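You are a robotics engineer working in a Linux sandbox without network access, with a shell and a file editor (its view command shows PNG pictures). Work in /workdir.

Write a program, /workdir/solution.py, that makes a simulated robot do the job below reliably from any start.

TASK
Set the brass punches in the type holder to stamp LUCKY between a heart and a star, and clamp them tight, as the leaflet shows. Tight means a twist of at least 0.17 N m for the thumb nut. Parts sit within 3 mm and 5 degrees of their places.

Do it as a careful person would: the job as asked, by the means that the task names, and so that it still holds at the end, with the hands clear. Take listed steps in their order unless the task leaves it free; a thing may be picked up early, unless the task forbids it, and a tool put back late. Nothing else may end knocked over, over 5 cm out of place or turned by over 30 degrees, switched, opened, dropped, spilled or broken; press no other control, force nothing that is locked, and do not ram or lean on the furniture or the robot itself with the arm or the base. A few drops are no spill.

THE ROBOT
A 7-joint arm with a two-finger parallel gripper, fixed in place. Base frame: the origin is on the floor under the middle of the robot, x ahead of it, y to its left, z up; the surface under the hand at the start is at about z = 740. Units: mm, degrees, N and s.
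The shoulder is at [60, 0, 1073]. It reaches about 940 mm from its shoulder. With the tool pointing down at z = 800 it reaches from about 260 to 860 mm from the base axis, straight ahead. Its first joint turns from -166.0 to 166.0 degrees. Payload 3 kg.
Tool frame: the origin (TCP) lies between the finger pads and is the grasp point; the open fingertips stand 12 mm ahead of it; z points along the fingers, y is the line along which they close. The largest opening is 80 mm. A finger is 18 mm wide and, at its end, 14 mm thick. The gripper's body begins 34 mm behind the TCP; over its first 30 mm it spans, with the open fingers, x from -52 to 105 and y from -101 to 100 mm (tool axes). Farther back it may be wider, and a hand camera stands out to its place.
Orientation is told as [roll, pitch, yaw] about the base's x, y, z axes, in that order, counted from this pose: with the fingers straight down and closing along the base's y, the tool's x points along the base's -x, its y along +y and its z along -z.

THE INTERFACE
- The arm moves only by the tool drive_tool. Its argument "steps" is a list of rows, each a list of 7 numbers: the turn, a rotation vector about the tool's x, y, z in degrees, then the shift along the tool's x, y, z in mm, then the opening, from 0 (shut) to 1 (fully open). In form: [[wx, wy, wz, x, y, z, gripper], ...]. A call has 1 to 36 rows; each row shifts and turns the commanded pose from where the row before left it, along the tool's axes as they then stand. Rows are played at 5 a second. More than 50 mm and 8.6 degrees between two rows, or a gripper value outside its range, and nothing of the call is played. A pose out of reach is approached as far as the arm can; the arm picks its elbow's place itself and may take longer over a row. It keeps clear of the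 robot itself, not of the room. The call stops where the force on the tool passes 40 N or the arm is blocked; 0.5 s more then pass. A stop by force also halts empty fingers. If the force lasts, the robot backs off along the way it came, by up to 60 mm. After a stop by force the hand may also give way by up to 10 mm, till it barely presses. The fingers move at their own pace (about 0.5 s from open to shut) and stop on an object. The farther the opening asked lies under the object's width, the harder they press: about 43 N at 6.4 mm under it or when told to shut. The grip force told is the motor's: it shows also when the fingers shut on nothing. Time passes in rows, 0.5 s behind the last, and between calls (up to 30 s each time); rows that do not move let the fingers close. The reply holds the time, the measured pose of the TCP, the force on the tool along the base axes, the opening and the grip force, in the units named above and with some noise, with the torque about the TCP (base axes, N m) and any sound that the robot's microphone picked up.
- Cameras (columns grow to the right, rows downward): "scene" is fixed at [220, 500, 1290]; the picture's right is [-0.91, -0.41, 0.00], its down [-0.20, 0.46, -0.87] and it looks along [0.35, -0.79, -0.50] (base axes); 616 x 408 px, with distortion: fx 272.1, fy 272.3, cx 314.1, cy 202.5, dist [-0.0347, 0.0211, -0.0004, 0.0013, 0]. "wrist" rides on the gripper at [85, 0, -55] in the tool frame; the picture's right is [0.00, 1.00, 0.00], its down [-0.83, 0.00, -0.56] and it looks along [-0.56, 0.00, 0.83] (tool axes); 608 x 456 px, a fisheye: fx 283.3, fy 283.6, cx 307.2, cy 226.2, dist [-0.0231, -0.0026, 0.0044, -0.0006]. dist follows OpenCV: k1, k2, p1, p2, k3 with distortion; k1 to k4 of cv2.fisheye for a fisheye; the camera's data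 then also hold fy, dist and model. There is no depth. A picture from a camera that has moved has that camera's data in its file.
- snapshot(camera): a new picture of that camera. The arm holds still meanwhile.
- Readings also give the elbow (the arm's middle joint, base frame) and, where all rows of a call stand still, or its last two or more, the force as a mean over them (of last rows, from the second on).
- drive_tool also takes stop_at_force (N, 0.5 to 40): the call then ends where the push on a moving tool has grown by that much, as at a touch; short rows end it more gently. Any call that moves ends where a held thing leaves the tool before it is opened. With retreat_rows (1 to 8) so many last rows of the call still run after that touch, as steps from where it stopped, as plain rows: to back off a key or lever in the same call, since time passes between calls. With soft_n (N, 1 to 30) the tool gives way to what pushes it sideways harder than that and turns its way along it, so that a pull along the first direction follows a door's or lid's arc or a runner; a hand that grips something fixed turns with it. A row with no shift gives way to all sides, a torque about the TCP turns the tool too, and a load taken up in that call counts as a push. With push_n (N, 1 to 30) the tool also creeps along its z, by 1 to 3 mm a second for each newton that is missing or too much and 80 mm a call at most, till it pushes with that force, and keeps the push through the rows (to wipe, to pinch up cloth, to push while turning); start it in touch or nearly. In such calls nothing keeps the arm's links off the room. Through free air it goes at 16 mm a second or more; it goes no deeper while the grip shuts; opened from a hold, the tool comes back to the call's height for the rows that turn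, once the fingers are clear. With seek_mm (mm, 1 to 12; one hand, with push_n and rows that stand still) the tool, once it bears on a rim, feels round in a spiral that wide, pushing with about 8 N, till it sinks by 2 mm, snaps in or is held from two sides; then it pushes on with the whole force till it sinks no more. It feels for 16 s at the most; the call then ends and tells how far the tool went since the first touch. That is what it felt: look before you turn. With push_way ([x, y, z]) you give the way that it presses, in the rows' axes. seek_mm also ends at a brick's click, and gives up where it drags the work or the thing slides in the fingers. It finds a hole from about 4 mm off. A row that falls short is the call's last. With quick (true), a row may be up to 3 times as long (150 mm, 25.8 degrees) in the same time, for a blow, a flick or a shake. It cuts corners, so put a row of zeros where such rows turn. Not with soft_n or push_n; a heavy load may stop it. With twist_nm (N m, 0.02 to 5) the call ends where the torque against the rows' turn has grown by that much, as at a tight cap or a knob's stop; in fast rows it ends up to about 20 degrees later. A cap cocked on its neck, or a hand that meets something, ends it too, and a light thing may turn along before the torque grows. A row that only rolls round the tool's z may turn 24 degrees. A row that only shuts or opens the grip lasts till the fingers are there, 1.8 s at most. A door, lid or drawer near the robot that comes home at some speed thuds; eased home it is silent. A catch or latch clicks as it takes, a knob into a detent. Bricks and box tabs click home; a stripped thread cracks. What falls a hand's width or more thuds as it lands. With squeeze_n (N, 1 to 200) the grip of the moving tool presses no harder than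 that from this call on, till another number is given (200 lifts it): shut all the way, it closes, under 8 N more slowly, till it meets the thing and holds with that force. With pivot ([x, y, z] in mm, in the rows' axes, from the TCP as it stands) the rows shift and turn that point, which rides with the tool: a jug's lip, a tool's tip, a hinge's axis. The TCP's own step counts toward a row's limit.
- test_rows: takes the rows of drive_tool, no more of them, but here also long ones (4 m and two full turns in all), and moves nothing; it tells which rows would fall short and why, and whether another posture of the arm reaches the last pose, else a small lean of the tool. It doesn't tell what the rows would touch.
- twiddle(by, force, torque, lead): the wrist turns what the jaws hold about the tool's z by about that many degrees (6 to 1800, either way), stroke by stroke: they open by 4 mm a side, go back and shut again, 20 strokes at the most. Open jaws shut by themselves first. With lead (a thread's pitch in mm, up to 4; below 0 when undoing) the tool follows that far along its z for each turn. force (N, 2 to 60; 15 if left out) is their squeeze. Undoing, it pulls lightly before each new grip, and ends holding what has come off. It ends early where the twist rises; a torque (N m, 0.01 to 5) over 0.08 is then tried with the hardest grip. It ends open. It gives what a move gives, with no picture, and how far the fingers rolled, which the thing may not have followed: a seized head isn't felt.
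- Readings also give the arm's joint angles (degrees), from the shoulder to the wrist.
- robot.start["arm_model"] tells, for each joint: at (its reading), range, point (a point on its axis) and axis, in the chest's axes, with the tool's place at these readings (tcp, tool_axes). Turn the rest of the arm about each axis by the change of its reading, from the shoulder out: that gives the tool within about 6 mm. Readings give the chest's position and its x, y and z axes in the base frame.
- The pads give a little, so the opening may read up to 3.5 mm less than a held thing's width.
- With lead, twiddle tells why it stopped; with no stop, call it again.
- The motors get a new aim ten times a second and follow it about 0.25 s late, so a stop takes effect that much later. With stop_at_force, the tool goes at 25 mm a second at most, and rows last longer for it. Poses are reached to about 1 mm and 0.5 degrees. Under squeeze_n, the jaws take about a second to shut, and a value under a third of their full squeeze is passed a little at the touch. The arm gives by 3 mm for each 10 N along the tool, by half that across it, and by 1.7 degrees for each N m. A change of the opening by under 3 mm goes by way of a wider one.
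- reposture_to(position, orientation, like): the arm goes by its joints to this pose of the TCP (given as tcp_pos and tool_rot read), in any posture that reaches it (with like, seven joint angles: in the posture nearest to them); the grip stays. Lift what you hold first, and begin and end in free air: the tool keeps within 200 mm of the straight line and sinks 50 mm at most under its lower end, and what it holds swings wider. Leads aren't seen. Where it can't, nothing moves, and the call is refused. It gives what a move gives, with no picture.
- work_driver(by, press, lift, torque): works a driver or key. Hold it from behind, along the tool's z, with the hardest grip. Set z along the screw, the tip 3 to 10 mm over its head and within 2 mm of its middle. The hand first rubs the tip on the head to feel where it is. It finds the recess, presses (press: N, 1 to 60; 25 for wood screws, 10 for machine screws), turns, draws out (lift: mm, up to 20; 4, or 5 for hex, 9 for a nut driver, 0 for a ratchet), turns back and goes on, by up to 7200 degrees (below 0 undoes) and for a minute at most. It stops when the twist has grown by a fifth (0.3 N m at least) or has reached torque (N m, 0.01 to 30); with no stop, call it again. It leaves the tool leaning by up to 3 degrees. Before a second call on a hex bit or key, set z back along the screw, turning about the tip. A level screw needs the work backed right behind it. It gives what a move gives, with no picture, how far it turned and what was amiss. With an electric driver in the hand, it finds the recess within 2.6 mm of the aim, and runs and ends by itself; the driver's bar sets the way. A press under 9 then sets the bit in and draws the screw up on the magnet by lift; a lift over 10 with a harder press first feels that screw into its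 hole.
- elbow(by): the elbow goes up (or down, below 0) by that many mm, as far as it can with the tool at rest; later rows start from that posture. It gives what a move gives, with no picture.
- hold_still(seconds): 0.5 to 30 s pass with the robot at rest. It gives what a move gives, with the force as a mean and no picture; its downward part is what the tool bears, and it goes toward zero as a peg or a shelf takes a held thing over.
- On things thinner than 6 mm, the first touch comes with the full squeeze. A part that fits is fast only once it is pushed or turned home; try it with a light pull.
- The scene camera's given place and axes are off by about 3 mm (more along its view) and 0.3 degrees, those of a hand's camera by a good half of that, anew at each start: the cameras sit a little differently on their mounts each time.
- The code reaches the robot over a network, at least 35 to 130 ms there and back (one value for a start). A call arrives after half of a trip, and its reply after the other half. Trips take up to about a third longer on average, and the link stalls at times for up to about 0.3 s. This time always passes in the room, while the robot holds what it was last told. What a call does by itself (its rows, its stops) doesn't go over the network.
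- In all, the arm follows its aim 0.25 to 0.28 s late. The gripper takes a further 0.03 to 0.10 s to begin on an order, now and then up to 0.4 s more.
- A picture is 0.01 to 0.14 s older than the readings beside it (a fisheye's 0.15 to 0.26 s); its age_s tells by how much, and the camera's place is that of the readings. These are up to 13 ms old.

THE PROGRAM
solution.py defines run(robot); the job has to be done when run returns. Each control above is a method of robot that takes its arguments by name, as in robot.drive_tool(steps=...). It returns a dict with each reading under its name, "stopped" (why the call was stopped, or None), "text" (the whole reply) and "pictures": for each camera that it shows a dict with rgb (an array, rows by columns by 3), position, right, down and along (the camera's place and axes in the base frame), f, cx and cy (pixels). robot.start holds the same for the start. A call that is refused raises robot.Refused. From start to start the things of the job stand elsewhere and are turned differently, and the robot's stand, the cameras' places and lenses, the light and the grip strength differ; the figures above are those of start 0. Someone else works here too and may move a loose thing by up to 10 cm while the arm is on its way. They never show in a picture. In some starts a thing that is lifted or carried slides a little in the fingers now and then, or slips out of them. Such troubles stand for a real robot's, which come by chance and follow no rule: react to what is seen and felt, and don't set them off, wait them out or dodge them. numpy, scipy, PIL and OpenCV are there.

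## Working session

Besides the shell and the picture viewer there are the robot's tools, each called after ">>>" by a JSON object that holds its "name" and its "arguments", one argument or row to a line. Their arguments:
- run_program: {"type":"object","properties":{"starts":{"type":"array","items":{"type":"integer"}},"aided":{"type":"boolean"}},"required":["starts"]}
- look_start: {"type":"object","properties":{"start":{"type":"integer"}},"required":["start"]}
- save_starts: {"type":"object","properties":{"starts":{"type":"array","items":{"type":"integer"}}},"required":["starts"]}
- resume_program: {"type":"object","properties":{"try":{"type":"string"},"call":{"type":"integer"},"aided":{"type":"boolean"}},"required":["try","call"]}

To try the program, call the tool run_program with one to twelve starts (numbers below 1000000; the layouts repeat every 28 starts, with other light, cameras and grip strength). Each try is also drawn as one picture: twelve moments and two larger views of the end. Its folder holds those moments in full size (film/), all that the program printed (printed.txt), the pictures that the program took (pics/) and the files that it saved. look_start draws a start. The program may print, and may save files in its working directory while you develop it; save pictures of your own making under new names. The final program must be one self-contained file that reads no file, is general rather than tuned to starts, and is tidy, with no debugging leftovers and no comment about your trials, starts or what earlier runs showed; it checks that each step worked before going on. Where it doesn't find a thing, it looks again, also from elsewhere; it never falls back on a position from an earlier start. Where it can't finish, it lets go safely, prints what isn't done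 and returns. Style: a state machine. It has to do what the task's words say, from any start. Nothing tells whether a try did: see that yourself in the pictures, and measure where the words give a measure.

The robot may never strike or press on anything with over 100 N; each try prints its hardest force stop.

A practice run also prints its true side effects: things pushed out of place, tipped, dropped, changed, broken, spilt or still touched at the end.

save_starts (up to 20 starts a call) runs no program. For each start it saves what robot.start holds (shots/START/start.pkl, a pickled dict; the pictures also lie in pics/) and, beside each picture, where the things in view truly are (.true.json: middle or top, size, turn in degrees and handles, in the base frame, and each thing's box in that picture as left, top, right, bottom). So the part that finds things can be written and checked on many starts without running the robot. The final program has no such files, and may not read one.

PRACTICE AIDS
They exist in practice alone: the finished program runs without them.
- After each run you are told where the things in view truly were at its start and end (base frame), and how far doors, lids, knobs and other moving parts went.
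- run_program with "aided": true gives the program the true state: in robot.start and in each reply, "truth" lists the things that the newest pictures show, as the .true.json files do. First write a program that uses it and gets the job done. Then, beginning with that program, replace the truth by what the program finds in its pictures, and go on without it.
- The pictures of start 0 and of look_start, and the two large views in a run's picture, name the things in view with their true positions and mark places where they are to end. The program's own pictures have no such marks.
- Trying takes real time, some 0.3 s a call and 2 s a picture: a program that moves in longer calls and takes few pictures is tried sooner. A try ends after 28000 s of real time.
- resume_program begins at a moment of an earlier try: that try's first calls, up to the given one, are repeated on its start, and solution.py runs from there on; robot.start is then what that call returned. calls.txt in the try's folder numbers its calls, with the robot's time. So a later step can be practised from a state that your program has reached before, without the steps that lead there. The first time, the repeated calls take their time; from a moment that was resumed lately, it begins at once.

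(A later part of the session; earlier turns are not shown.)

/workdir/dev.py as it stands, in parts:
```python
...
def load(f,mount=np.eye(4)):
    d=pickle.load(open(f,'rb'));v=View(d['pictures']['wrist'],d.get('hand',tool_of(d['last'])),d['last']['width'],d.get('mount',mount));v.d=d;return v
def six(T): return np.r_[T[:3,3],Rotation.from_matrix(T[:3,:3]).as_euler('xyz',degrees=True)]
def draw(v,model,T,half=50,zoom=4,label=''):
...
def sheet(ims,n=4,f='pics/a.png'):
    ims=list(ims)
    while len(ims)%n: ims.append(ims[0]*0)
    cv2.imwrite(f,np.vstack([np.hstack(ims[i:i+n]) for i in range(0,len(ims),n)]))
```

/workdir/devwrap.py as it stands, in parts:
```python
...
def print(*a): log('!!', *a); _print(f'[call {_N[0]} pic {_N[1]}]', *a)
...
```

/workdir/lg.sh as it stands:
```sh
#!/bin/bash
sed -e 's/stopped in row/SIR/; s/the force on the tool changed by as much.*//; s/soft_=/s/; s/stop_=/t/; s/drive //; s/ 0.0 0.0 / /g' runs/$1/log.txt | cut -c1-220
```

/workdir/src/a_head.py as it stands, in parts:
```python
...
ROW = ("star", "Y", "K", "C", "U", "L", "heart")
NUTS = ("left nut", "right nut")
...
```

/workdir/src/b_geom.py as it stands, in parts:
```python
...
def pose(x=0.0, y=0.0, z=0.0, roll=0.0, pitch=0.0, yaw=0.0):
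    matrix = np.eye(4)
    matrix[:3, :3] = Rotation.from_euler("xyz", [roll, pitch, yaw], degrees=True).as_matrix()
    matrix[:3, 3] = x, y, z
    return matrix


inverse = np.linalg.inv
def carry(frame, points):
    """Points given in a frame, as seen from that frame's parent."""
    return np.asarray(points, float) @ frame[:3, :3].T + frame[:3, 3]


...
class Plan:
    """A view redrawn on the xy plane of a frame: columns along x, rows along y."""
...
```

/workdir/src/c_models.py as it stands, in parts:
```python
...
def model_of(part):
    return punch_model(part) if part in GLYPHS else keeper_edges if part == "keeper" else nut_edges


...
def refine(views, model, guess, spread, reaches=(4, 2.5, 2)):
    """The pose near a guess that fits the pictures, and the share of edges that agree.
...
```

>>> {"name": "run_program", "arguments": {
  "starts": [1,2,3,4,7,8],
  "aided": true
}}

```text
start 1: the program ran to its end; ended at 1055 s after 464 calls; force stops 0; side effects: none; picture: runs/011_start1/film.png
truly, at the start (base frame, mm): star punch middle [738.0, 160.0, 756.0], turned 101.0 degrees; letter y punch middle [730.0, 63.0, 756.0], turned 99.0 degrees; letter k punch middle [657.0, 209.0, 756.0], turned -84.0 degrees; letter c punch middle [736.0, 13.0, 756.0], turned -174.0 degrees; letter u punch middle [674.0, 57.0, 756.0], turned 6.0 degrees; letter l punch middle [713.0, 215.0, 756.0], turned 96.0 degrees; heart punch middle [667.0, 122.0, 756.0], turned -57.0 degrees; keeper plate middle [735.0, -164.0, 754.0], turned -96.0 degrees; thumb nut middle [642.0, -363.0, 747.0], turned 131.0 degrees; thumb nut middle [476.0, -184.0, 747.0], turned -154.0 degrees; letter v punch middle [663.0, 158.0, 756.0], turned 96.0 degrees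; type holder middle [570.0, -10.0, 756.0], turned -90.0 degrees; type tray middle [697.0, 111.0, 745.0], turned -84.0 degrees; letter t punch middle [724.0, 114.0, 756.0], turned 6.0 degrees; red snap stone middle [695.0, 490.0, 752.0], turned -90.0 degrees
truly, at the end (base frame, mm): star punch middle [570.0, 39.0, 760.0], turned -90.0 degrees; letter y punch middle [570.0, 23.0, 760.0], turned -90.0 degrees; letter k punch middle [570.0, 7.0, 760.0], turned -90.0 degrees; letter c punch middle [570.0, -9.0, 760.0], turned -90.0 degrees; letter u punch middle [570.0, -25.0, 760.0], turned -90.0 degrees; letter l punch middle [570.0, -41.0, 760.0], turned -90.0 degrees; heart punch middle [570.0, -58.0, 760.0], turned -90.0 degrees; keeper plate middle [570.0, -10.0, 762.0], turned -90.0 degrees; thumb nut middle [570.0, 70.0, 772.0], turned -79.0 degrees; thumb nut middle [569.0, 70.0, 786.0], turned 43.0 degrees; type holder middle [570.0, -10.0, 756.0], turned -90.0 degrees; letter j punch middle [680.0, 6.0, 756.0], turned -89.0 degrees; type tray middle [697.0, 111.0, 745.0], turned -84.0 degrees; letter v punch middle [663.0, 158.0, 756.0], turned 96.0 degrees; letter t punch middle [724.0, 114.0, 756.0], turned 6.0 degrees; keeper rest middle [735.0, -164.0, 746.0], turned -96.0 degrees
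[call 50 pic 15] star, set_punch: it doesn't go in
[call 276 pic 76] left nut, tighten: it doesn't get tight
[call 312 pic 83] left nut, set_nut: it doesn't go in
[call 349 pic 89] left nut, set_nut: it doesn't go in
[call 386 pic 95] left nut, set_nut: it doesn't go in
[call 423 pic 101] left nut, set_nut: it doesn't go in
[call 460 pic 107] left nut, set_nut: it doesn't go in
[call 464 pic 107] Not done: left nut, right nut
clock 1055.4

start 2: the program ran to its end; ended at 986 s after 430 calls; force stops 0; side effects: none; picture: runs/011_start2/film.png
truly, at the start (base frame, mm): star punch middle [419.0, 701.0, 756.0], turned 59.0 degrees; letter y punch middle [483.0, 631.0, 756.0], turned 145.0 degrees; letter k punch middle [328.0, 682.0, 756.0], turned -38.0 degrees; letter c punch middle [523.0, 600.0, 756.0], turned -128.0 degrees; letter u punch middle [465.0, 587.0, 756.0], turned -175.0 degrees; letter l punch middle [360.0, 750.0, 756.0], turned -36.0 degrees; heart punch middle [408.0, 619.0, 756.0], turned -34.0 degrees; keeper plate middle [674.0, 486.0, 754.0], turned -39.0 degrees; thumb nut middle [543.0, 308.0, 747.0], turned 35.0 degrees; thumb nut middle [547.0, 434.0, 747.0], turned 38.0 degrees; type holder middle [410.0, 467.0, 756.0], turned -45.0 degrees
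truly, at the end (base frame, mm): star punch middle [377.0, 500.0, 760.0], turned -45.0 degrees; letter y punch middle [388.0, 489.0, 760.0], turned -45.0 degrees; letter k punch middle [399.0, 477.0, 760.0], turned -45.0 degrees; letter c punch middle [411.0, 466.0, 760.0], turned -45.0 degrees; letter u punch middle [422.0, 455.0, 760.0], turned -45.0 degrees; letter l punch middle [433.0, 443.0, 760.0], turned -45.0 degrees; heart punch middle [444.0, 432.0, 760.0], turned -45.0 degrees; keeper plate middle [410.0, 466.0, 762.0], turned -46.0 degrees; thumb nut middle [353.0, 523.0, 786.0], turned -115.0 degrees; thumb nut middle [354.0, 523.0, 772.0], turned 175.0 degrees; type holder middle [410.0, 467.0, 756.0], turned -45.0 degrees; letter j punch middle [488.0, 556.0, 756.0], turned -43.0 degrees; type tray middle [425.0, 641.0, 745.0], turned -38.0 degrees; letter v punch middle [368.0, 651.0, 756.0], turned 142.0 degrees; letter t punch middle [443.0, 663.0, 756.0], turned 52.0 degrees; keeper rest middle [674.0, 486.0, 746.0], turned -39.0 degrees
[call 23 pic 12] star, approach: it is no longer where it was
[call 242 pic 70] left nut, tighten: it doesn't get tight
[call 278 pic 77] left nut, set_nut: it doesn't go in
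[call 315 pic 83] left nut, set_nut: it doesn't go in
[call 352 pic 89] left nut, set_nut: it doesn't go in
[call 389 pic 95] left nut, set_nut: it doesn't go in
[call 426 pic 101] left nut, set_nut: it doesn't go in
[call 430 pic 101] Not done: left nut, right nut
clock 985.8

start 3: the program ran to its end; ended at 875 s after 265 calls; force stops 0; side effects: none; picture: runs/011_start3/film.png
truly, at the start (base frame, mm): star punch middle [408.0, 722.0, 756.0], turned -50.0 degrees; letter y punch middle [481.0, 651.0, 756.0], turned 139.0 degrees; letter k punch middle [320.0, 720.0, 756.0], turned 173.0 degrees; letter c punch middle [518.0, 615.0, 756.0], turned -134.0 degrees; letter u punch middle [442.0, 611.0, 756.0], turned 46.0 degrees; letter l punch middle [371.0, 757.0, 756.0], turned 136.0 degrees; heart punch middle [405.0, 646.0, 756.0], turned -40.0 degrees; keeper plate middle [665.0, 417.0, 754.0], turned -22.0 degrees; thumb nut middle [377.0, 573.0, 747.0], turned -125.0 degrees; thumb nut middle [398.0, 368.0, 747.0], turned -158.0 degrees
truly, at the end (base frame, mm): star punch middle [341.0, 536.0, 760.0], turned -45.0 degrees; letter y punch middle [352.0, 525.0, 760.0], turned -45.0 degrees; letter k punch middle [364.0, 513.0, 760.0], turned -45.0 degrees; letter c punch middle [375.0, 502.0, 760.0], turned -45.0 degrees; letter u punch middle [386.0, 491.0, 760.0], turned -45.0 degrees; letter l punch middle [398.0, 479.0, 760.0], turned -45.0 degrees; heart punch middle [409.0, 467.0, 760.0], turned -45.0 degrees; keeper plate middle [376.0, 501.0, 762.0], turned -45.0 degrees; thumb nut middle [319.0, 558.0, 772.0], turned 18.0 degrees; thumb nut middle [432.0, 445.0, 772.0], turned -12.0 degrees; type holder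 middle [375.0, 502.0, 756.0], turned -45.0 degrees; letter j punch middle [479.0, 575.0, 756.0], turned -49.0 degrees; letter v punch middle [369.0, 682.0, 756.0], turned 136.0 degrees; type tray middle [425.0, 666.0, 745.0], turned -44.0 degrees; letter t punch middle [444.0, 686.0, 756.0], turned 46.0 degrees; keeper rest middle [665.0, 417.0, 746.0], turned -22.0 degrees
[call 265 pic 77] The row is set and both nuts are tight.
clock 875.1

start 4: the program ran to its end; ended at 473 s after 269 calls; force stops 0; side effects: none; picture: runs/011_start4/film.png
truly, at the start (base frame, mm): star punch middle [388.0, 723.0, 756.0], turned 47.0 degrees; letter y punch middle [458.0, 630.0, 756.0], turned 138.0 degrees; letter k punch middle [310.0, 699.0, 756.0], turned -45.0 degrees; letter c punch middle [509.0, 605.0, 756.0], turned -81.0 degrees; letter u punch middle [418.0, 591.0, 756.0], turned 45.0 degrees; letter l punch middle [350.0, 739.0, 756.0], turned 135.0 degrees; heart punch middle [395.0, 642.0, 756.0], turned 128.0 degrees; keeper plate middle [638.0, 472.0, 754.0], turned -41.0 degrees; thumb nut middle [349.0, 404.0, 747.0], turned -48.0 degrees; thumb nut middle [509.0, 365.0, 747.0], turned 135.0 degrees; type holder middle [375.0, 502.0, 756.0], turned -45.0 degrees; letter j punch middle [454.0, 555.0, 756.0], turned -50.0 degrees; keeper rest middle [638.0, 472.0, 746.0], turned -41.0 degrees; type tray middle [402.0, 647.0, 745.0], turned -45.0 degrees; letter v punch middle [346.0, 663.0, 756.0], turned 135.0 degrees
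truly, at the end (base frame, mm): star punch middle [340.0, 537.0, 760.0], turned -45.0 degrees; letter y punch middle [351.0, 525.0, 760.0], turned -45.0 degrees; letter k punch middle [363.0, 514.0, 760.0], turned -45.0 degrees; letter c punch middle [374.0, 503.0, 760.0], turned -45.0 degrees; letter u punch middle [386.0, 492.0, 760.0], turned -45.0 degrees; letter l punch middle [397.0, 480.0, 760.0], turned -45.0 degrees; heart punch middle [408.0, 469.0, 760.0], turned -46.0 degrees; keeper plate middle [305.0, 432.0, 752.0], turned 135.0 degrees; thumb nut middle [349.0, 404.0, 747.0], turned -48.0 degrees; thumb nut middle [509.0, 365.0, 747.0], turned 135.0 degrees; type holder middle [375.0, 502.0, 756.0], turned -45.0 degrees; letter j punch middle [454.0, 555.0, 756.0], turned -50.0 degrees; type tray middle [402.0, 647.0, 745.0], turned -45.0 degrees; letter v punch middle [346.0, 663.0, 756.0], turned 135.0 degrees; letter t punch middle [422.0, 666.0, 756.0], turned 45.0 degrees; keeper rest middle [638.0, 472.0, 746.0], turned -41.0 degrees
[call 153 pic 50] heart, approach: it is no longer where it was
[call 206 pic 62] keeper, set_keeper: it doesn't go in
[call 217 pic 65] keeper, approach: it is no longer where it was
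[call 230 pic 71] keeper, locate: not found
[call 237 pic 74] keeper, approach: it is no longer where it was
[call 242 pic 76] keeper, approach: it is no longer where it was
[call 255 pic 82] keeper, locate: not found
[call 262 pic 85] keeper, approach: it is no longer where it was
[call 267 pic 87] keeper, approach: it is no longer where it was
[call 269 pic 87] Not done: keeper, left nut, right nut
clock 473.0

start 7: the program ran to its end; ended at 804 s after 268 calls; force stops 0; side effects: none; picture: runs/011_start7/film.png
truly, at the start (base frame, mm): star punch middle [324.0, 791.0, 756.0], turned -121.0 degrees; letter y punch middle [386.0, 716.0, 756.0], turned 141.0 degrees; letter k punch middle [235.0, 777.0, 756.0], turned -42.0 degrees; letter c punch middle [435.0, 683.0, 756.0], turned -114.0 degrees; letter u punch middle [348.0, 675.0, 756.0], turned 48.0 degrees; letter l punch middle [272.0, 819.0, 756.0], turned 138.0 degrees; heart punch middle [310.0, 709.0, 756.0], turned -38.0 degrees; keeper plate middle [572.0, 542.0, 754.0], turned -52.0 degrees; thumb nut middle [385.0, 364.0, 747.0], turned 171.0 degrees; thumb nut middle [436.0, 575.0, 747.0], turned -118.0 degrees; type holder middle [304.0, 573.0, 756.0], turned -45.0 degrees; letter j punch middle [386.0, 641.0, 756.0], turned -47.0 degrees; letter v punch middle [272.0, 743.0, 756.0], turned 138.0 degrees; type tray middle [329.0, 730.0, 745.0], turned -42.0 degrees; letter t punch middle [348.0, 750.0, 756.0], turned 48.0 degrees; keeper rest middle [572.0, 542.0, 746.0], turned -52.0 degrees
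truly, at the end (base frame, mm): star punch middle [270.0, 607.0, 760.0], turned -45.0 degrees; letter y punch middle [281.0, 596.0, 760.0], turned -45.0 degrees; letter k punch middle [293.0, 585.0, 760.0], turned -45.0 degrees; letter c punch middle [304.0, 573.0, 760.0], turned -45.0 degrees; letter u punch middle [316.0, 562.0, 760.0], turned -45.0 degrees; letter l punch middle [327.0, 550.0, 760.0], turned -45.0 degrees; heart punch middle [338.0, 539.0, 760.0], turned -45.0 degrees; keeper plate middle [304.0, 573.0, 762.0], turned -45.0 degrees; thumb nut middle [361.0, 516.0, 772.0], turned -34.0 degrees; thumb nut middle [248.0, 630.0, 772.0], turned 39.0 degrees; type holder middle [304.0, 573.0, 756.0], turned -45.0 degrees; letter j punch middle [386.0, 641.0, 756.0], turned -47.0 degrees; type tray middle [329.0, 730.0, 745.0], turned -42.0 degrees; letter v punch middle [272.0, 743.0, 756.0], turned 138.0 degrees; letter t punch middle [348.0, 750.0, 756.0], turned 48.0 degrees; keeper rest middle [572.0, 542.0, 746.0], turned -52.0 degrees
[call 268 pic 78] The row is set and both nuts are tight.
clock 803.8

start 8: the program ran to its end; ended at 820 s after 255 calls; force stops 0; side effects: none; picture: runs/011_start8/film.png
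truly, at the start (base frame, mm): star punch middle [430.0, 716.0, 756.0], turned 77.0 degrees; letter y punch middle [488.0, 641.0, 756.0], turned 138.0 degrees; letter k punch middle [340.0, 710.0, 756.0], turned -45.0 degrees; letter c punch middle [524.0, 604.0, 756.0], turned -135.0 degrees; letter u punch middle [448.0, 601.0, 756.0], turned 45.0 degrees; letter l punch middle [396.0, 741.0, 756.0], turned -81.0 degrees; heart punch middle [412.0, 637.0, 756.0], turned -41.0 degrees; keeper plate middle [646.0, 497.0, 754.0], turned -51.0 degrees; thumb nut middle [617.0, 279.0, 747.0], turned -62.0 degrees; thumb nut middle [550.0, 356.0, 747.0], turned -143.0 degrees; type holder middle [375.0, 502.0, 756.0], turned -45.0 degrees; letter j punch middle [484.0, 565.0, 756.0], turned -50.0 degrees; letter v punch middle [376.0, 674.0, 756.0], turned 135.0 degrees; type tray middle [432.0, 657.0, 745.0], turned -45.0 degrees; letter t punch middle [452.0, 677.0, 756.0], turned 45.0 degrees; keeper rest middle [646.0, 497.0, 746.0], turned -51.0 degrees
truly, at the end (base frame, mm): star punch middle [340.0, 536.0, 760.0], turned -45.0 degrees; letter y punch middle [352.0, 524.0, 760.0], turned -45.0 degrees; letter k punch middle [363.0, 513.0, 760.0], turned -45.0 degrees; letter c punch middle [374.0, 502.0, 760.0], turned -45.0 degrees; letter u punch middle [386.0, 491.0, 760.0], turned -45.0 degrees; letter l punch middle [397.0, 479.0, 760.0], turned -45.0 degrees; heart punch middle [409.0, 467.0, 760.0], turned -45.0 degrees; keeper plate middle [375.0, 502.0, 762.0], turned -45.0 degrees; thumb nut middle [431.0, 445.0, 772.0], turned 109.0 degrees; thumb nut middle [318.0, 558.0, 772.0], turned 24.0 degrees; type holder middle [375.0, 501.0, 756.0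], turned -45.0 degrees; letter j punch middle [484.0, 565.0, 756.0], turned -50.0 degrees; letter v punch middle [376.0, 674.0, 756.0], turned 135.0 degrees; type tray middle [432.0, 657.0, 745.0], turned -45.0 degrees; letter t punch middle [452.0, 677.0, 756.0], turned 45.0 degrees; keeper rest middle [646.0, 497.0, 746.0], turned -51.0 degrees
[call 255 pic 75] The row is set and both nuts are tight.
clock 819.8
```

```bash
cd /workdir; for s in 1 2 3; do echo S$s; ./lg.sh 011_start$s | sed -n '/== pick left nut/,/== \(recover\|verify\) left/p' | grep -E "twid|push|inspect|true|t5" | head -17 | sed 's/by=600 force=20 torqu=0.3 lead=1.0//; s/F \[.*\] w/w/' | cut -c1-150; done
```

```text
S1
  #253 pic p75 true [-0.7 0.6 -12.2 0.2 -0.2 151.1] tilt 0
   inspect (0.0s): hand in part [0.2 -0.5 19.0 0.1 -0.3 -20.0] fit 0.92 None
  #255 pic p76 true [-0.6 -0.4 -12.4 0.0 -0.4 151.5] tilt 0 true [79.7 259.5 -67.1 0.4 0.3 28.5] tilt 0
   inspect (0.0s): hand in part [0.2 0.1 19.0 0.1 -0.3 -0.0] fit 0.94 None
  #257 437.6 5 s2 t5 -> [-79.9 -0.1 49.7 0.2 -0.4 -92.1] w 23.2 29.8 SIR 5: 
  #258 438.8 3 push_=5 -> [-79.9 -0.1 49.6 0.2 -0.4 -92.1] w 23.2 30.1 
  #259 469.5 twidd 0  -> [-79.7 0.1 47.8 -0.6 -0.1 28.0] w 37.1 0.1  ('fingers rolled', 600.0) ('strokes', 4)
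  #261 505.5 twidd 0  -> [-79.4 0.3 44.6 -0.2 -0.1 -22.8] w 36.2 0.0  ('fingers rolled', 600.0) ('strokes', 4)
  #263 542.4 twidd 0  -> [-79.2 0.4 46.7 0.0 -0.2 -22.5] w 37.0 0.2  ('fingers rolled', 600.0) ('strokes', 4)
  #265 581.9 twidd 0  -> [-79.2 0.5 45.3 0.1 0.6 -22.4] w 35.6 0.0  ('fingers rolled', 600.0) ('strokes', 4)
  #267 624.1 twidd 0  -> [-78.5 1.4 45.7 -0.5 -0.5 -22.7] w 35.6 0.1  ('fingers rolled', 600.0) ('strokes', 4)
  #269 666.9 twidd 0  -> [-80.0 0.3 45.1 -0.0 0.1 -22.3] w 35.7 0.1  ('fingers rolled', 600.0) ('strokes', 4)
  #271 711.8 twidd 0  -> [-79.2 0.2 45.0 0.0 0.2 -21.5] w 35.7 0.1  ('fingers rolled', 600.0) ('strokes', 4)
  #273 752.6 twidd 0  -> [-79.7 0.3 44.9 -0.1 -0.3 -21.8] w 37.0 0.1  ('fingers rolled', 600.0) ('strokes', 4)
  #275 794.6 twidd 0  -> [-79.5 0.3 45.6 -0.1 0.5 -21.9] w 37.3 0.2  ('fingers rolled', 600.0) ('strokes', 4)
  #292 pic p82 true [1.8 271.1 -40.7 0.1 -0.3 -59.2] tilt 0 true [-0.7 0.4 -12.8 0.3 -0.0 -134.2] tilt 1
   inspect (0.0s): hand in part [0.3 -0.2 20.0 0.2 0.2 -19.9] fit 0.91 None
S2
  #219 pic p69 true [-92.9 -86.2 -65.7 0.2 0.3 -10.3] tilt 0 true [-0.3 -0.7 -13.7 0.3 0.3 -8.3] tilt 0
   inspect (0.0s): hand in part [1.1 -0.0 19.5 -0.3 -0.3 0.2] fit 0.91 None
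  #221 pic p70 true [42.9 283.9 -63.4 -0.5 -0.4 164.6] tilt 0 true [-0.6 0.6 -13.1 0.6 0.4 -7.4] tilt 1
   inspect (0.0s): hand in part [0.8 0.3 19.5 -0.3 -0.3 0.0] fit 0.93 None
  #223 369.3 6 s2 t5 -> [-80.1 -0.5 50.9 0.0 -0.4 -84.0] w 22.3 29.5 SIR 5: 
  #224 370.5 3 push_=5 -> [-80.1 -0.4 50.9 0.0 -0.4 -84.0] w 22.3 30.3 
  #225 400.2 twidd 0  -> [-80.9 0.1 48.9 -0.4 0.2 35.3] w 35.5 0.0  ('fingers rolled', 600.0) ('strokes', 4)
  #227 436.4 twidd 0  -> [-79.5 -0.1 45.2 -0.1 0.2 -14.4] w 36.9 0.1  ('fingers rolled', 600.0) ('strokes', 4)
  #229 475.0 twidd 0  -> [-80.3 -0.0 43.2 -0.5 -0.3 -14.7] w 36.8 0.1  ('fingers rolled', 600.0) ('strokes', 4)
  #231 514.1 twidd 0  -> [-80.5 0.6 46.0 0.3 0.3 -13.7] w 36.1 0.1  ('fingers rolled', 600.0) ('strokes', 4)
  #233 557.8 twidd 0  -> [-80.2 0.8 45.2 -0.5 -0.2 -15.1] w 36.1 0.0  ('fingers rolled', 600.0) ('strokes', 4)
  #235 600.6 twidd 0  -> [-79.2 1.5 44.7 -0.2 0.2 -14.2] w 36.1 0.1  ('fingers rolled', 600.0) ('strokes', 4)
  #237 642.7 twidd 0  -> [-79.7 -0.0 44.4 -0.1 -0.2 -15.1] w 37.1 0.1  ('fingers rolled', 600.0) ('strokes', 4)
  #239 684.6 twidd 0  -> [-79.1 0.1 46.5 -0.1 0.2 -14.6] w 35.9 0.1  ('fingers rolled', 600.0) ('strokes', 4)
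  #241 725.9 twidd 0  -> [-78.8 0.2 45.8 0.2 -0.2 -14.6] w 36.2 0.1  ('fingers rolled', 600.0) ('strokes', 4)
  #258 pic p76 true [0.0 -0.8 -13.3 -0.1 0.2 10.4] tilt 0 true [-82.0 274.2 -40.5 0.2 -0.1 150.4] tilt 0
   inspect (0.0s): hand in part [-0.2 -0.0 19.9 0.1 -0.2 -20.0] fit 0.93 None
S3
  #211 pic p67 true [-0.7 -0.5 -12.8 -0.1 0.3 -170.0] tilt 0 true [-129.1 -160.1 -67.0 -0.3 0.2 157.0] tilt 0
   inspect (0.0s): hand in part [-0.5 0.3 19.7 -0.2 0.3 0.1] fit 0.83 None
  #213 pic p68 true [-0.8 0.1 -13.0 -0.4 0.2 -169.7] tilt 0 true [110.3 175.9 -64.6 0.4 0.1 -32.7] tilt 0
   inspect (0.0s): hand in part [0.3 0.1 19.7 -0.2 0.3 -0.0] fit 0.93 None
  #215 358.8 6 s2 t5 -> [-80.4 -0.4 50.6 -0.3 0.6 -79.3] w 22.4 40.0 SIR 6: 
  #216 359.9 3 push_=5 -> [-80.4 -0.4 50.6 -0.3 0.6 -79.3] w 22.4 40.2 
  #217 389.8 twidd 0  -> [-80.8 -0.1 49.4 0.6 -0.1 40.5] w 35.7 0.0  ('fingers rolled', 600.0) ('strokes', 4)
  #219 426.6 twidd 0  -> [-79.9 0.1 46.0 0.3 0.1 -10.1] w 37.0 0.1  ('fingers rolled', 600.0) ('strokes', 4)
  #221 464.8 twidd 0  -> [-79.7 -0.2 44.0 0.0 0.1 -9.8] w 36.8 0.0  ('fingers rolled', 600.0) ('strokes', 4)
  #223 504.1 twidd 0  -> [-79.6 0.2 45.7 0.1 0.5 -9.5] w 35.8 0.0  ('fingers rolled', 600.0) ('strokes', 4)
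  #225 547.3 twidd 0  -> [-79.0 0.1 45.1 -0.1 0.2 -10.3] w 35.7 0.2  ('fingers rolled', 600.0) ('strokes', 4)
  #227 590.1 twidd 0  -> [-79.0 -0.4 44.6 -0.4 -0.2 -9.5] w 35.4 0.1  ('fingers rolled', 600.0) ('strokes', 4)
  #229 634.5 twidd 0  -> [-80.1 0.2 46.3 0.0 0.3 -9.5] w 35.4 0.0  ('fingers rolled', 600.0) ('strokes', 4)
  #231 683.7 twidd 0  -> [-80.2 0.6 45.4 -0.6 -0.3 100.1] w 35.6 0.0 the twist at the wrist rose to the torque asked for ('fingers rolled', 489.0
```

```bash
cd /workdir && ./lg.sh 011_start1 | sed -n '/== pick star/,/== recover/p' | head -22 | cut -c1-170; ./lg.sh 011_start4 | sed -n '/== approach keeper/,/== recover/p' | head -42| cut -c1-170;  ./lg.sh 011_start4 | grep -E "sits|holder \["
```

```text
== pick star
  #26 58.2 3 s10.0 t8.0 -> [-169.7 167.9 32.9 0.1 0.2 -169.5] F [-0.2  0.3  0.2] T [-0.02, 0.0, 0.03] w 31.0 0.0 
  #27 59.8 4 squee=40.0 -> [-169.7 168.0 33.2 0.0 0.1 -169.5] F [ 0.1 -0.1  0.6] T [-0.02, 0.01, 0.01] w 18.4 30.0 
  #28 61.4 5  -> [-169.7 167.3 71.3 0.1 0.1 -169.5] F [ 0.   0.7 -0.9] T [-0.01, 0.01, 0.0] w 18.4 30.0 
  #29 pic p14 true [0.6 -0.1 -17.6 -0.1 -0.1 0.5] tilt 0
   inspect (0.1s): hand in part [4.0 0.4 25.2 0.0 0.1 0.1] fit 0.34 None
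== set_punch star
  #30 67.6 27  -> [-41.4 0.3 74.5 0.3 0.2 0.1] F [ 1.  -0.  -0.3] T [0.02, 0.03, -0.01] w 18.4 29.2 
  #31 pic p15 true [-0.9 -0.2 -17.8 -0.3 -0.2 -0.1] tilt 0
   inspect (0.0s): hand in part [4.2 0.1 25.2 -0.0 0.1 0.1] fit 0.34 None
  #32 69.7 7 s10.0 t8.0 -> [-41.8 0.3 49.0 -0.2 0.2 0.2] F [-0.2  0.1 -0.1] T [-0.01, -0.01, 0.01] w 18.4 30.2 
  #33 70.5 1 s10.0 t8.0 -> [-41.9 0.1 48.9 0.3 0.2 0.2] F [-0.3  0.3  0. ] T [0.0, -0.01, 0.02] w 18.4 30.4 
  #34 72.6 10 s2 t5 -> [-41.2 0.3 37.5 0.0 -0.1 0.1] F [-0.  -0.1 -0.9] T [-0.04, 0.0, 0.01] w 18.4 29.9 SIR 8: 
  #35 73.8 3 s10.0 t8.0 -> [-41.5 0.9 49.3 0.0 0.5 0.2] F [-0.8 -0.7 -1.2] T [-0.04, -0.05, -0.02] w 18.4 30.1 
  #36 74.7 11 s2 t5 -> [-41.4 0.7 48.6 -0.1 0.4 0.2] F [1.  0.4 0.3] T [0.0, 0.03, -0.01] w 18.4 29.9 SIR 2: 
  #37 75.5 1 s10.0 t8.0 -> [-41.4 -0.0 49.3 0.0 0.4 0.2] F [ 0.2 -0.3 -0.7] T [0.04, 0.01, 0.0] w 18.4 30.6 
  #38 77.7 11 s2 t5 -> [-41.6 -0.6 37.5 0.0 -0.1 0.2] F [-0.2 -0.5  0.4] T [-0.03, -0.03, 0.0] w 18.4 29.7 SIR 8: 
  #39 78.9 3 s10.0 t8.0 -> [-42.5 0.1 49.2 0.0 -0.1 0.2] F [-0.  -0.7 -0.7] T [0.02, -0.04, -0.03] w 18.4 29.6 
  #40 81.0 11 s2 t5 -> [-42.3 -0.1 37.5 0.0 0.2 0.2] F [ 0.4 -0.3  0.5] T [0.0, 0.0, 0.0] w 18.4 30.1 SIR 8: 
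  #41 82.2 3 s10.0 t8.0 -> [-41.1 -0.2 49.3 0.0 0.2 0.2] F [-0.8  0.7 -1.1] T [0.0, -0.02, 0.02] w 18.4 29.5 
  #42 84.4 11 s2 t5 -> [-41.1 0.2 37.5 0.0 0.2 0.2] F [ 0.1 -1.  -0.2] T [0.03, -0.05, 0.04] w 18.4 30.0 SIR 9: 
  #43 85.6 3 s10.0 t8.0 -> [-42.4 2.3 50.0 0.0 0.2 0.2] F [-0.6  1.  -0.6] T [0.0, 0.02, 0.03] w 18.4 30.5 
== approach keeper
   plan_grasp (0.0s): [0.0 2.9 9.1 14.0 0.0 180.0] cost 4.7 open 45.0
  #179 315.6 12  -> [208.5 152.9 69.7 13.9 0.0 4.2] F [-0.1  0.6  0.2] T [0.01, 0.0, 0.01] w 44.9 0.1 
  #180 pic p59 true [207.4 166.1 14.0 4.2] tilt 0
   measure (0.1s): [206.7 166.2 12.0 -175.8] fit 0.95 free [206.7 166.2 12.0 -175.8]
  #181 318.2 9 s10.0 t8.0 -> [206.7 160.0 34.8 13.9 0.0 4.3] F [ 0.4 -0.6  0.5] T [0.02, 0.01, 0.0] w 44.9 0.0 
  #182 pic p60 true [207.4 166.1 14.0 4.2] tilt 0
   measure (0.1s): [207.2 166.2 12.0 -175.8] fit 0.89 free [207.3 166.2 12.0 -175.8]
== pick keeper
  #183 319.9 4 s10.0 t8.0 -> [206.9 162.7 21.1 13.9 0.0 4.3] F [ 0.1  0.6 -0.4] T [0.01, -0.02, -0.01] w 44.9 0.1 
  #184 321.5 4 squee=40.0 -> [206.9 162.7 20.9 13.9 0.0 4.3] F [-0.1  0.2  0.2] T [0.01, -0.01, 0.01] w 32.0 39.3 
  #185 323.5 7  -> [206.9 161.4 71.1 13.8 0.0 4.3] F [-0.1  0.6 -0.9] T [0.0, 0.02, -0.01] w 32.0 38.5 
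  #186 pic p61 true [0.7 0.3 -6.3 -13.8 -0.0 -0.1] tilt 0
   inspect (0.1s): hand in part [0.1 1.6 9.0 13.9 0.0 -179.8] fit 0.91 None
== set_keeper keeper
  #187 326.3 10  -> [0.5 0.7 70.1 14.2 0.1 0.2] F [-0.2 -0.4 -0.1] T [0.03, -0.01, 0.04] w 32.0 39.1 
  #188 pic p62 true [0.5 1.0 -6.5 -14.2 -0.1 0.0] tilt 0
   inspect (0.1s): hand in part [0.1 -1.8 9.0 13.9 0.0 0.2] fit 0.88 None
  #189 328.2 6 s10.0 t8.0 -> [0.3 -1.7 46.4 13.7 -0.1 -0.3] F [-0.6  0.4  0.3] T [0.02, 0.01, 0.0] w 32.0 39.6 
  #190 330.1 11 s2 t5 -> [-0.5 -2.2 37.2 13.8 0.0 0.2] F [-0.4 -0.   0.4] T [-0.03, -0.01, 0.02] w 32.0 38.8 SIR 7: 
  #191 331.3 3 s10.0 t8.0 -> [-0.1 -0.6 46.5 13.8 -0.1 0.2] F [ 0.9 -0.2 -0.7] T [-0.03, 0.01, 0.0] w 32.0 39.1 
  #192 333.2 11 s2 t5 -> [-0.2 -1.2 37.3 13.8 0.0 0.3] F [0.1 0.2 0.3] T [0.01, 0.0, 0.02] w 32.0 39.0 SIR 7: 
  #193 334.4 3 s10.0 t8.0 -> [1.1 -2.1 46.9 13.8 -0.1 0.2] F [ 0.4  0.6 -0.4] T [0.0, 0.02, -0.01] w 32.0 39.2 
  #194 336.2 11 s2 t5 -> [-0.7 -2.3 37.1 13.7 0.0 0.2] F [-0.1 -0.  -0.1] T [0.0, 0.01, -0.02] w 32.0 39.5 SIR 7: 
  #195 337.4 3 s10.0 t8.0 -> [-0.5 -1.8 46.5 13.8 -0.1 0.2] F [-0.6 -0.6 -0.6] T [0.0, -0.02, 0.01] w 32.0 39.2 
  #196 339.2 11 s2 t5 -> [-0.5 -2.0 37.3 13.8 0.0 0.3] F [-0.6 -0.1 -0.8] T [-0.04, 0.02, 0.0] w 31.8 39.3 SIR 7: 
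  #197 340.4 3 s10.0 t8.0 -> [1.2 -1.8 45.8 13.7 -0.1 0.2] F [-0.3 -0.8 -1.5] T [0.0, -0.04, -0.02] w 32.0 38.1 
  #198 342.4 11 s2 t5 -> [0.6 -2.0 37.3 13.7 0.0 0.2] F [ 0.2 -0.2 -0.1] T [-0.02, 0.02, 0.02] w 32.0 39.2 SIR 7: 
  #199 343.6 3 s10.0 t8.0 -> [-0.5 -0.5 46.3 13.8 -0.1 0.2] F [ 0.6  0.5 -0.1] T [-0.01, 0.01, 0.0] w 32.0 39.0 
  #200 345.2 11 s2 t5 -> [-0.7 -0.3 41.7 13.8 0.0 0.3] F [-0.3  0.7 -0.7] T [-0.01, -0.01, 0.02] w 31.6 38.9 SIR 5: 
  #201 346.2 2 s10.0 t8.0 -> [-0.7 -2.9 45.7 13.8 -0.1 0.2] F [0.6 0.3 0. ] T [0.03, -0.01, 0.01] w 31.6 38.8 
  #202 347.9 11 s2 t5 -> [-0.9 -2.3 38.7 13.9 0.0 0.1] F [ 0.1 -0.1  0. ] T [0.05, -0.01, -0.04] w 31.6 38.7 SIR 6: 
  #203 348.9 2 s10.0 t8.0 -> [-2.1 -1.9 46.3 13.8 0.0 0.1] F [-1.  -0.4 -0.4] T [-0.01, -0.03, 0.01] w 31.6 38.9 
  #204 350.4 11 s2 t5 -> [-1.9 -1.1 41.8 13.9 0.0 0.1] F [-0.3  0.1 -1.1] T [0.01, 0.02, 0.01] w 31.6 39.0 SIR 5: 
  #205 351.4 2 s10.0 t8.0 -> [2.0 -2.0 46.1 13.8 0.0 0.1] F [-0.5 -0.4  0.4] T [0.0, -0.01, -0.01] w 31.6 39.0 
  #206 353.4 11 s2 t5 -> [0.5 -1.7 37.4 13.8 0.0 0.1] F [ 0.5 -0.1 -0.3] T [-0.02, -0.01, -0.01] w 31.6 39.1 SIR 8: 
!! keeper, set_keeper: it doesn't go in
== recover keeper
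== approach keeper
   plan_grasp (0.0s): [0.0 0.0 9.5 0.0] cost 0.0 open 45.0
  #216 373.9 3  -> [8.2 -98.1 71.2 0.1 0.2 -179.3] F [ 0.6 -0.1 -0.9] T [-0.01, -0.05, 0.01] w 44.6 0.0 
  #217 pic p65 true [1.4 -98.6 12.0 -179.8] tilt 9
   holder [374.0 502.4 740.0 -45.2] mount [0.26, 0.33, -1.75, -0.06, 0.3, 0.26] leaflet [84.0 222.5 2.0 60.0 0.0 -1.5]
   sits (0.0s): True [-48.3 0.7 8.0 -0.4] fit 0.97
   sits (0.0s): True [-33.1 0.2 8.0 -0.8] fit 0.96
   sits (0.0s): True [-16.7 0.7 8.0 -0.2] fit 0.97
   sits (0.0s): True [-1.1 0.8 8.0 0.2] fit 0.96
   sits (0.0s): True [15.5 0.4 8.0 0.2] fit 0.96
   sits (0.0s): True [30.9 0.5 8.0 0.3] fit 0.98
   sits (0.0s): True [47.2 0.5 8.0 0.4] fit 0.81
```

```bash
cd /workdir && ./lg.sh 011_start1 | sed -n '/== locate star/,/== pick star/p' | head -16 | cut -c1-150; for s in 1 2 3 4 7 8; do ./lg.sh 011_start$s | grep -E "holder \["; done
cat > t4.py <<'EOF'
exec(open('dev.py').read())
ims=[]
for n in (11,12,13):
    v=load(f'runs/011_start1/p{n}.pkl');m=model_of('star')
    ims.append(draw(v,m,pose(738,160,744,yaw=101),label=str(n)))
v=load('runs/011_start4/p3.pkl');H=pose(374,502.4,740,yaw=-45.2)
p=Plan(v,H@pose(y=260,z=2),330,150,1.5)
a=cv2.resize(np.clip(p.rgb[::-1,:,::-1],0,255).astype(np.uint8),(1200,546))
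cv2.imwrite('pics/a.png',np.vstack([np.hstack(ims),a]))
EOF
python t4.py
```

```text
== locate star
  #16 35.3 15  -> [29.6 -21.0 248.0 -0.1 10.1 90.2] F [ 0.5 -0.1 -1.3] T [0.02, -0.01, -0.03] w 80.1 0.1 
  #17 pic p9 true [-170.2 168.2 15.7 -169.0] tilt 0
  #18 39.6 10  -> [-25.2 184.2 99.4 0.1 0.0 90.1] F [0.5 0.8 0.1] T [0.0, 0.04, 0.0] w 80.1 0.1 
  #19 pic p10 true [-170.2 168.2 15.7 -169.0] tilt 0
   study (5.1s): J T Y U C heart | -
  #20 47.2 9  -> [-224.3 102.2 98.2 -0.1 0.1 110.3] F [-0.3 -0.4 -0.3] T [-0.01, -0.01, -0.01] w 80.1 0.1 
  #21 pic p11 true [-170.2 168.2 15.7 -169.0] tilt 0
   study (4.1s): J T Y U C heart V L K star | [-169.2 168.6 4.0 -170.0]
== approach star
   plan_grasp (0.0s): [2.0 0.0 25.0 0.0] cost 0.0 open 31.0
  #22 54.4 12  -> [-169.8 168.0 72.6 0.1 -0.1 -170.0] F [ 0.3 -0.2  0.6] T [0.01, 0.0, 0.01] w 31.0 0.0 
  #23 pic p12 true [-170.2 168.2 15.7 -169.0] tilt 0
   measure (0.1s): [-169.6 168.5 4.0 -169.1] fit 0.92 free [-169.2 168.6 4.6 -169.0]
  #24 56.8 8 s10.0 t8.0 -> [-171.0 168.9 43.3 0.1 -0.1 -169.1] F [-0.8 -0.5  0.4] T [0.03, -0.01, -0.03] w 31.0 0.1 
  #25 pic p13 true [-170.2 168.2 15.7 -169.0] tilt 0
   holder [569.9 -10.4 740.3 -90.0] mount [1.3, 1.65, -0.54, -0.13, 0.15, -0.01] leaflet [24.0 240.5 2.0 60.0 0.0 -3.0]
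   holder [409.8 466.7 740.6 -45.0] mount [-1.01, -1.29, -1.85, -0.3, -0.12, -0.19] leaflet [69.0 263.0 2.0 60.0 0.0 0.5]
   holder [374.3 502.2 740.7 -45.1] mount [2.04, 0.74, 0.99, -0.13, 0.15, -0.08] leaflet [40.5 258.5 2.0 60.0 0.0 3.0]
   holder [374.0 502.4 740.0 -45.2] mount [0.26, 0.33, -1.75, -0.06, 0.3, 0.26] leaflet [84.0 222.5 2.0 60.0 0.0 -1.5]
   holder [303.6 572.0 740.9 -45.3] mount [-1.06, -0.39, -0.26, -0.09, 0.07, 0.18] leaflet [73.5 231.5 2.0 60.0 0.0 -0.5]
   holder [375.2 502.0 739.8 -45.3] mount [0.09, 1.5, -0.26, 0.12, -0.15, 0.14] leaflet [-6.0 255.5 2.0 60.0 0.0 1.5]
```

View /workdir/pics/a.png

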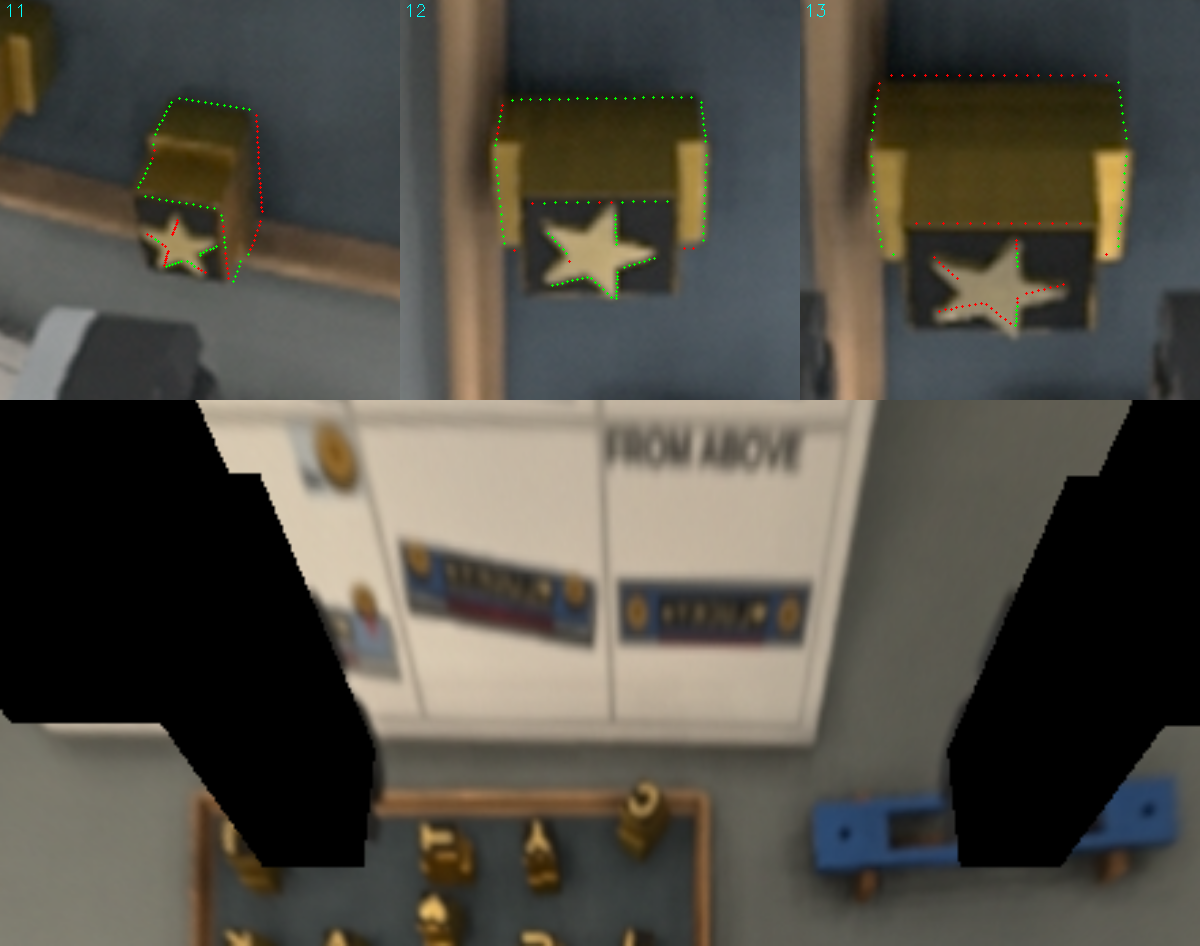

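```bash
cd /workdir && cat > t5.py <<'EOF'
exec(open('dev.py').read())
import re
def key(p): return {'keeper': 'keeper plate', 'star': 'star punch', 'heart': 'heart punch'}.get(p, 'thumb nut' if 'nut' in p else f'letter {p.lower()} punch')
def pics(D): return sorted(glob.glob(f'runs/{D}/p*.pkl'),key=lambda f:int(re.findall(r'p(\d+).pkl',f)[0]))
if __name__=='__main__':
  for D in sys.argv[1:]:
    rows=[];prev=None
    for f in pics(D):
        d=pickle.load(open(f,'rb'))
        if d['held'] is None: prev=None;continue
        v=load(f);p=d['part'];m=model_of(p)
        ts=[(inverse(v.hand)@pose(*t['centre'],yaw=t['yaw']),t['tilt']) for t in d['truth'] if t['name']==key(p)]
        if not ts: continue
        t,tilt=min(ts,key=lambda t:np.linalg.norm(t[0][:3,3]))
        g=v.hand@d['held'];c=[0,0,11.7 if p in ROW else 7 if p in NUTS else 2.5]
        a,qa=refine([v],m,g,(1,1,0,0,0,0));b,qb=refine([v],m,a,(3,1,3,1,6,1),(6,4,2))
        ea,eb=[carry(inverse(v.hand)@k,c)-t[:3,3] for k in (a,b)]
        rows.append((p in ROW,*ea,qa,*eb,qb,six(inverse(g)@b)[4]))
        if qa<.72 or abs(ea).max()>1.8: print(f[5:],p,'true',t[:3,3],tilt,'tight',ea,round(qa,2),'free',eb,six(inverse(g)@b)[3:],round(qb,2))
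    r=np.array([x[1:] for x in rows if x[0] and x[4]>.6]);print(D,'mean',r.mean(0),'sd',r.std(0))
EOF
python t5.py 011_start{1,2,3,4,7,8}
```

```text
011_start1/p14.pkl star true [  0.59  -0.08 -17.6 ] 0 tight [-4.52 -0.34  4.12] 0.34 free [-2.61 -0.04  1.66] [-1.01 -2.85 -0.09] 0.82
011_start1/p15.pkl star true [ -0.9   -0.24 -17.8 ] 0 tight [-3.3   0.17  4.32] 0.34 free [-1.27 -0.07  1.79] [-1.   -2.8  -0.09] 0.87
011_start1/p16.pkl star true [ -0.25   0.83 -18.4 ] 0 tight [-5.73 -1.03  4.92] 0.54 free [-1.5 -1.1  2.1] [-0.42 -2.6   0.24] 0.91
011_start1/p37.pkl K true [  3.02   0.22 -13.8 ] 0 tight [-0.52 -0.2   0.72] 0.54 free [-6.56  0.67  4.81] [-3.72  0.53  4.23] 0.7
011_start1/p38.pkl K true [  2.28   0.11 -13.8 ] 0 tight [ 0.29 -0.23  0.72] 0.66 free [-4.64  0.55  5.21] [-0.4   5.    0.18] 0.72
011_start1/p43.pkl C true [  1.8    0.78 -13.61] 0 tight [ 1.37 -0.76  0.52] 0.53 free [-2.14 -0.72  1.96] [-0.15 -1.76  0.11] 0.62
011_start1/p44.pkl C true [  2.71   0.13 -13.71] 0 tight [-0.71  0.21  0.63] 0.69 free [-0.9   0.21  0.65] [0.13 2.27 0.08] 0.72
011_start1/p61.pkl heart true [  2.39  -0.05 -13.51] 0 tight [-0.81  0.17  0.03] 0.7 free [-1.12  0.25  0.34] [-0.2   1.38 -0.18] 0.74
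011_start1 mean [ 0.09 -0.12  0.31  0.78 -1.2  -0.04  1.53  0.82  1.11] sd [0.7  0.4  0.36 0.07 1.98 0.48 1.82 0.07 2.33]
011_start2/p26.pkl Y true [  0.3    0.05 -12.9 ] 0 tight [ 1.07 -0.06  0.56] 0.69 free [ 0.73 -0.09  0.99] [-0.19  2.13  0.04] 0.73
011_start2/p31.pkl K true [  0.69   0.43 -14.9 ] 0 tight [ 0.93 -0.62  0.67] 0.61 free [-4.7  -0.36  4.26] [-0.64 -0.81  0.09] 0.71
011_start2/p32.pkl K true [  0.25   0.11 -14.2 ] 0 tight [ 1.91  0.14 -0.04] 0.69 free [-0.73  0.38  1.58] [-1.32 -0.86  0.02] 0.7
011_start2/p37.pkl C true [  1.88  -0.63 -14.71] 0 tight [-1.02  0.52  0.58] 0.63 free [-1.55  0.54  0.55] [-0.02 -1.95  0.18] 0.68
011_start2/p38.pkl C true [  0.51  -0.12 -15.  ] 0 tight [1.47 0.23 0.86] 0.64 free [1.53 0.22 0.98] [-0.04  1.94  0.04] 0.68
011_start2/p50.pkl L true [ -0.76  -1.15 -16.35] 0 tight [-1.09  0.41  0.65] 0.71 free [-6.54  1.34  5.94] [ 2.12 -3.88  0.81] 0.83
011_start2 mean [-0.04  0.07  0.6   0.74 -1.46  0.16  1.75  0.79 -0.69] sd [0.99 0.47 0.31 0.08 2.03 0.55 1.5  0.08 1.84]
011_start3/p20.pkl Y true [  0.97   0.13 -14.39] 0 tight [ 0.39 -0.24  1.23] 0.65 free [-3.62  0.42  3.76] [-1.38 -0.35  0.27] 0.67
011_start3/p30.pkl K true [  0.8   -0.01 -14.2 ] 0 tight [ 0.68 -0.18  1.23] 0.68 free [-0.23 -0.07  1.98] [-0.21  0.85 -0.07] 0.69
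011_start3/p35.pkl C true [  2.4   -0.96 -13.9 ] 0 tight [0.62 0.75 0.13] 0.6 free [-2.63  0.76  1.6 ] [-0.17 -3.49  0.11] 0.71
011_start3/p47.pkl L true [  7.69   0.39 -16.96] 3 tight [-1.73 -0.77  2.18] 0.77 free [-1.01 -0.27  1.9 ] [-2.49  1.6  -1.55] 0.98
011_start3/p48.pkl L true [  7.15  -0.91 -16.96] 3 tight [-1.69 -0.37  2.05] 0.71 free [-1.84  0.64  1.92] [-5.07 -1.26 -0.06] 0.81
011_start3/p54.pkl heart true [  1.15  -0.58 -14.  ] 0 tight [0.69 0.49 0.92] 0.62 free [-3.3   1.08  3.45] [-0.95 -0.59 -0.  ] 0.71
011_start3 mean [ 0.07 -0.13  1.03  0.78 -1.13  0.07  1.87  0.83 -0.05] sd [0.78 0.42 0.55 0.12 1.23 0.51 0.8  0.11 1.25]
011_start4/p14.pkl star true [ -2.65   0.24 -14.23] 0 tight [-0.52 -0.15  0.16] 0.68 free [-3.3  -0.64  2.96] [-1.43 -4.12 -1.87] 0.73
011_start4/p22.pkl Y true [  1.98  -0.88 -13.68] 0 tight [1.05 0.2  0.1 ] 0.7 free [0.08 0.15 1.08] [-0.37  3.29 -0.37] 0.78
011_start4/p27.pkl K true [  1.82  -0.53 -14.09] 0 tight [ 1.21 -0.07 -0.09] 0.56 free [-5.04 -0.06  4.1 ] [ 0.15 -0.16  0.13] 0.67
011_start4/p28.pkl K true [  2.42  -1.   -14.47] 1 tight [1.23 0.46 0.3 ] 0.6 free [-4.57  1.4   4.31] [-4.3   0.71  3.37] 0.72
011_start4/p33.pkl C true [  1.11  -1.33 -14.09] 0 tight [ 0.75  0.92 -0.32] 0.6 free [0.44 1.02 0.08] [-0.75  1.32 -0.18] 0.61
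011_start4/p34.pkl C true [  0.3   -1.26 -14.57] 0 tight [1.39 0.47 0.18] 0.67 free [1.05 0.55 0.54] [-0.57  1.65 -0.06] 0.67
011_start4/p39.pkl U true [ -2.68  -0.73 -13.91] 0 tight [ 0.08  0.81 -0.08] 0.69 free [ 0.01  0.78 -0.02] [ 0.03  0.57 -0.25] 0.69
011_start4 mean [ 0.08  0.12  0.01  0.77 -1.44  0.07  1.42  0.81  0.28] sd [0.67 0.47 0.3  0.08 2.05 0.56 1.85 0.09 2.56]
011_start7/p31.pkl C true [  2.71  -0.18 -14.1 ] 0 tight [-0.17  0.16  0.65] 0.71 free [-0.68  0.16  1.  ] [0.04 1.85 0.25] 0.72
011_start7/p32.pkl C true [  2.43  -0.9  -14.5 ] 0 tight [-0.24  0.85  1.05] 0.58 free [-2.23  1.06  1.65] [-1.16 -1.48 -0.07] 0.61
011_start7/p55.pkl heart true [  1.88  -0.93 -14.89] 0 tight [-0.02  0.95  1.03] 0.7 free [-0.88  1.03  1.81] [-0.18  2.09 -0.03] 0.75
011_start7 mean [ 0.04  0.15  1.02  0.83 -0.78  0.16  1.8   0.85  0.45] sd [0.63 0.64 0.3  0.08 1.53 0.66 1.03 0.09 1.79]
011_start8/p20.pkl Y true [  2.39   0.16 -12.8 ] 0 tight [ 0.28 -0.55 -0.19] 0.63 free [-1.64 -0.55  1.4 ] [-0.57  2.06 -0.1 ] 0.69
011_start8/p28.pkl K true [ -2.61  -0.16 -13.39] 0 tight [ 1.16  0.37 -0.2 ] 0.7 free [0.41 0.36 0.52] [ 0.03 -1.33  0.15] 0.69
011_start8/p34.pkl C true [  2.58   0.77 -12.6 ] 1 tight [ 1.22 -0.8  -0.58] 0.72 free [-0.18 -0.83  0.58] [ 0.3   2.7  -0.99] 0.76
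011_start8/p52.pkl heart true [  2.4   -0.13 -12.5 ] 0 tight [ 0.72 -0.47 -0.41] 0.59 free [-1.14 -0.34  1.02] [ 0.09  2.08 -0.08] 0.7
011_start8/p65.pkl left nut true [ -1.31   0.95 -11.71] 1 tight [ 1.98 -0.65 -0.8 ] 0.89 free [ 1.59 -0.61 -0.53] [ 0.36 -1.2   0.02] 0.92
011_start8/p73.pkl right nut true [ -2.27  -0.03 -12.19] 0 tight [ 1.87  0.21 -0.01] 0.9 free [1.5  0.24 0.27] [ 0.03 -0.87 -0.03] 0.91
011_start8 mean [ 1.03 -0.26 -0.25  0.78 -0.19 -0.29  0.94  0.81  0.8 ] sd [0.39 0.57 0.28 0.07 0.82 0.56 0.64 0.08 1.7 ]
```

```bash
cd /workdir && cat > t4.py <<'EOF'
exec(open('dev.py').read())
ims=[]
for f in ('1/p37','4/p27','2/p37','7/p32','8/p52','8/p20','4/p39','2/p50'):
    v=load(f'runs/011_start{f}.pkl');m=model_of(v.d['part'])
    ims.append(draw(v,m,refine([v],m,v.hand@v.d['held'],(1,1,0,0,0,0))[0],half=40,zoom=5,label=f))
sheet(ims)
EOF
python t4.py
```

```text
(no output)
```

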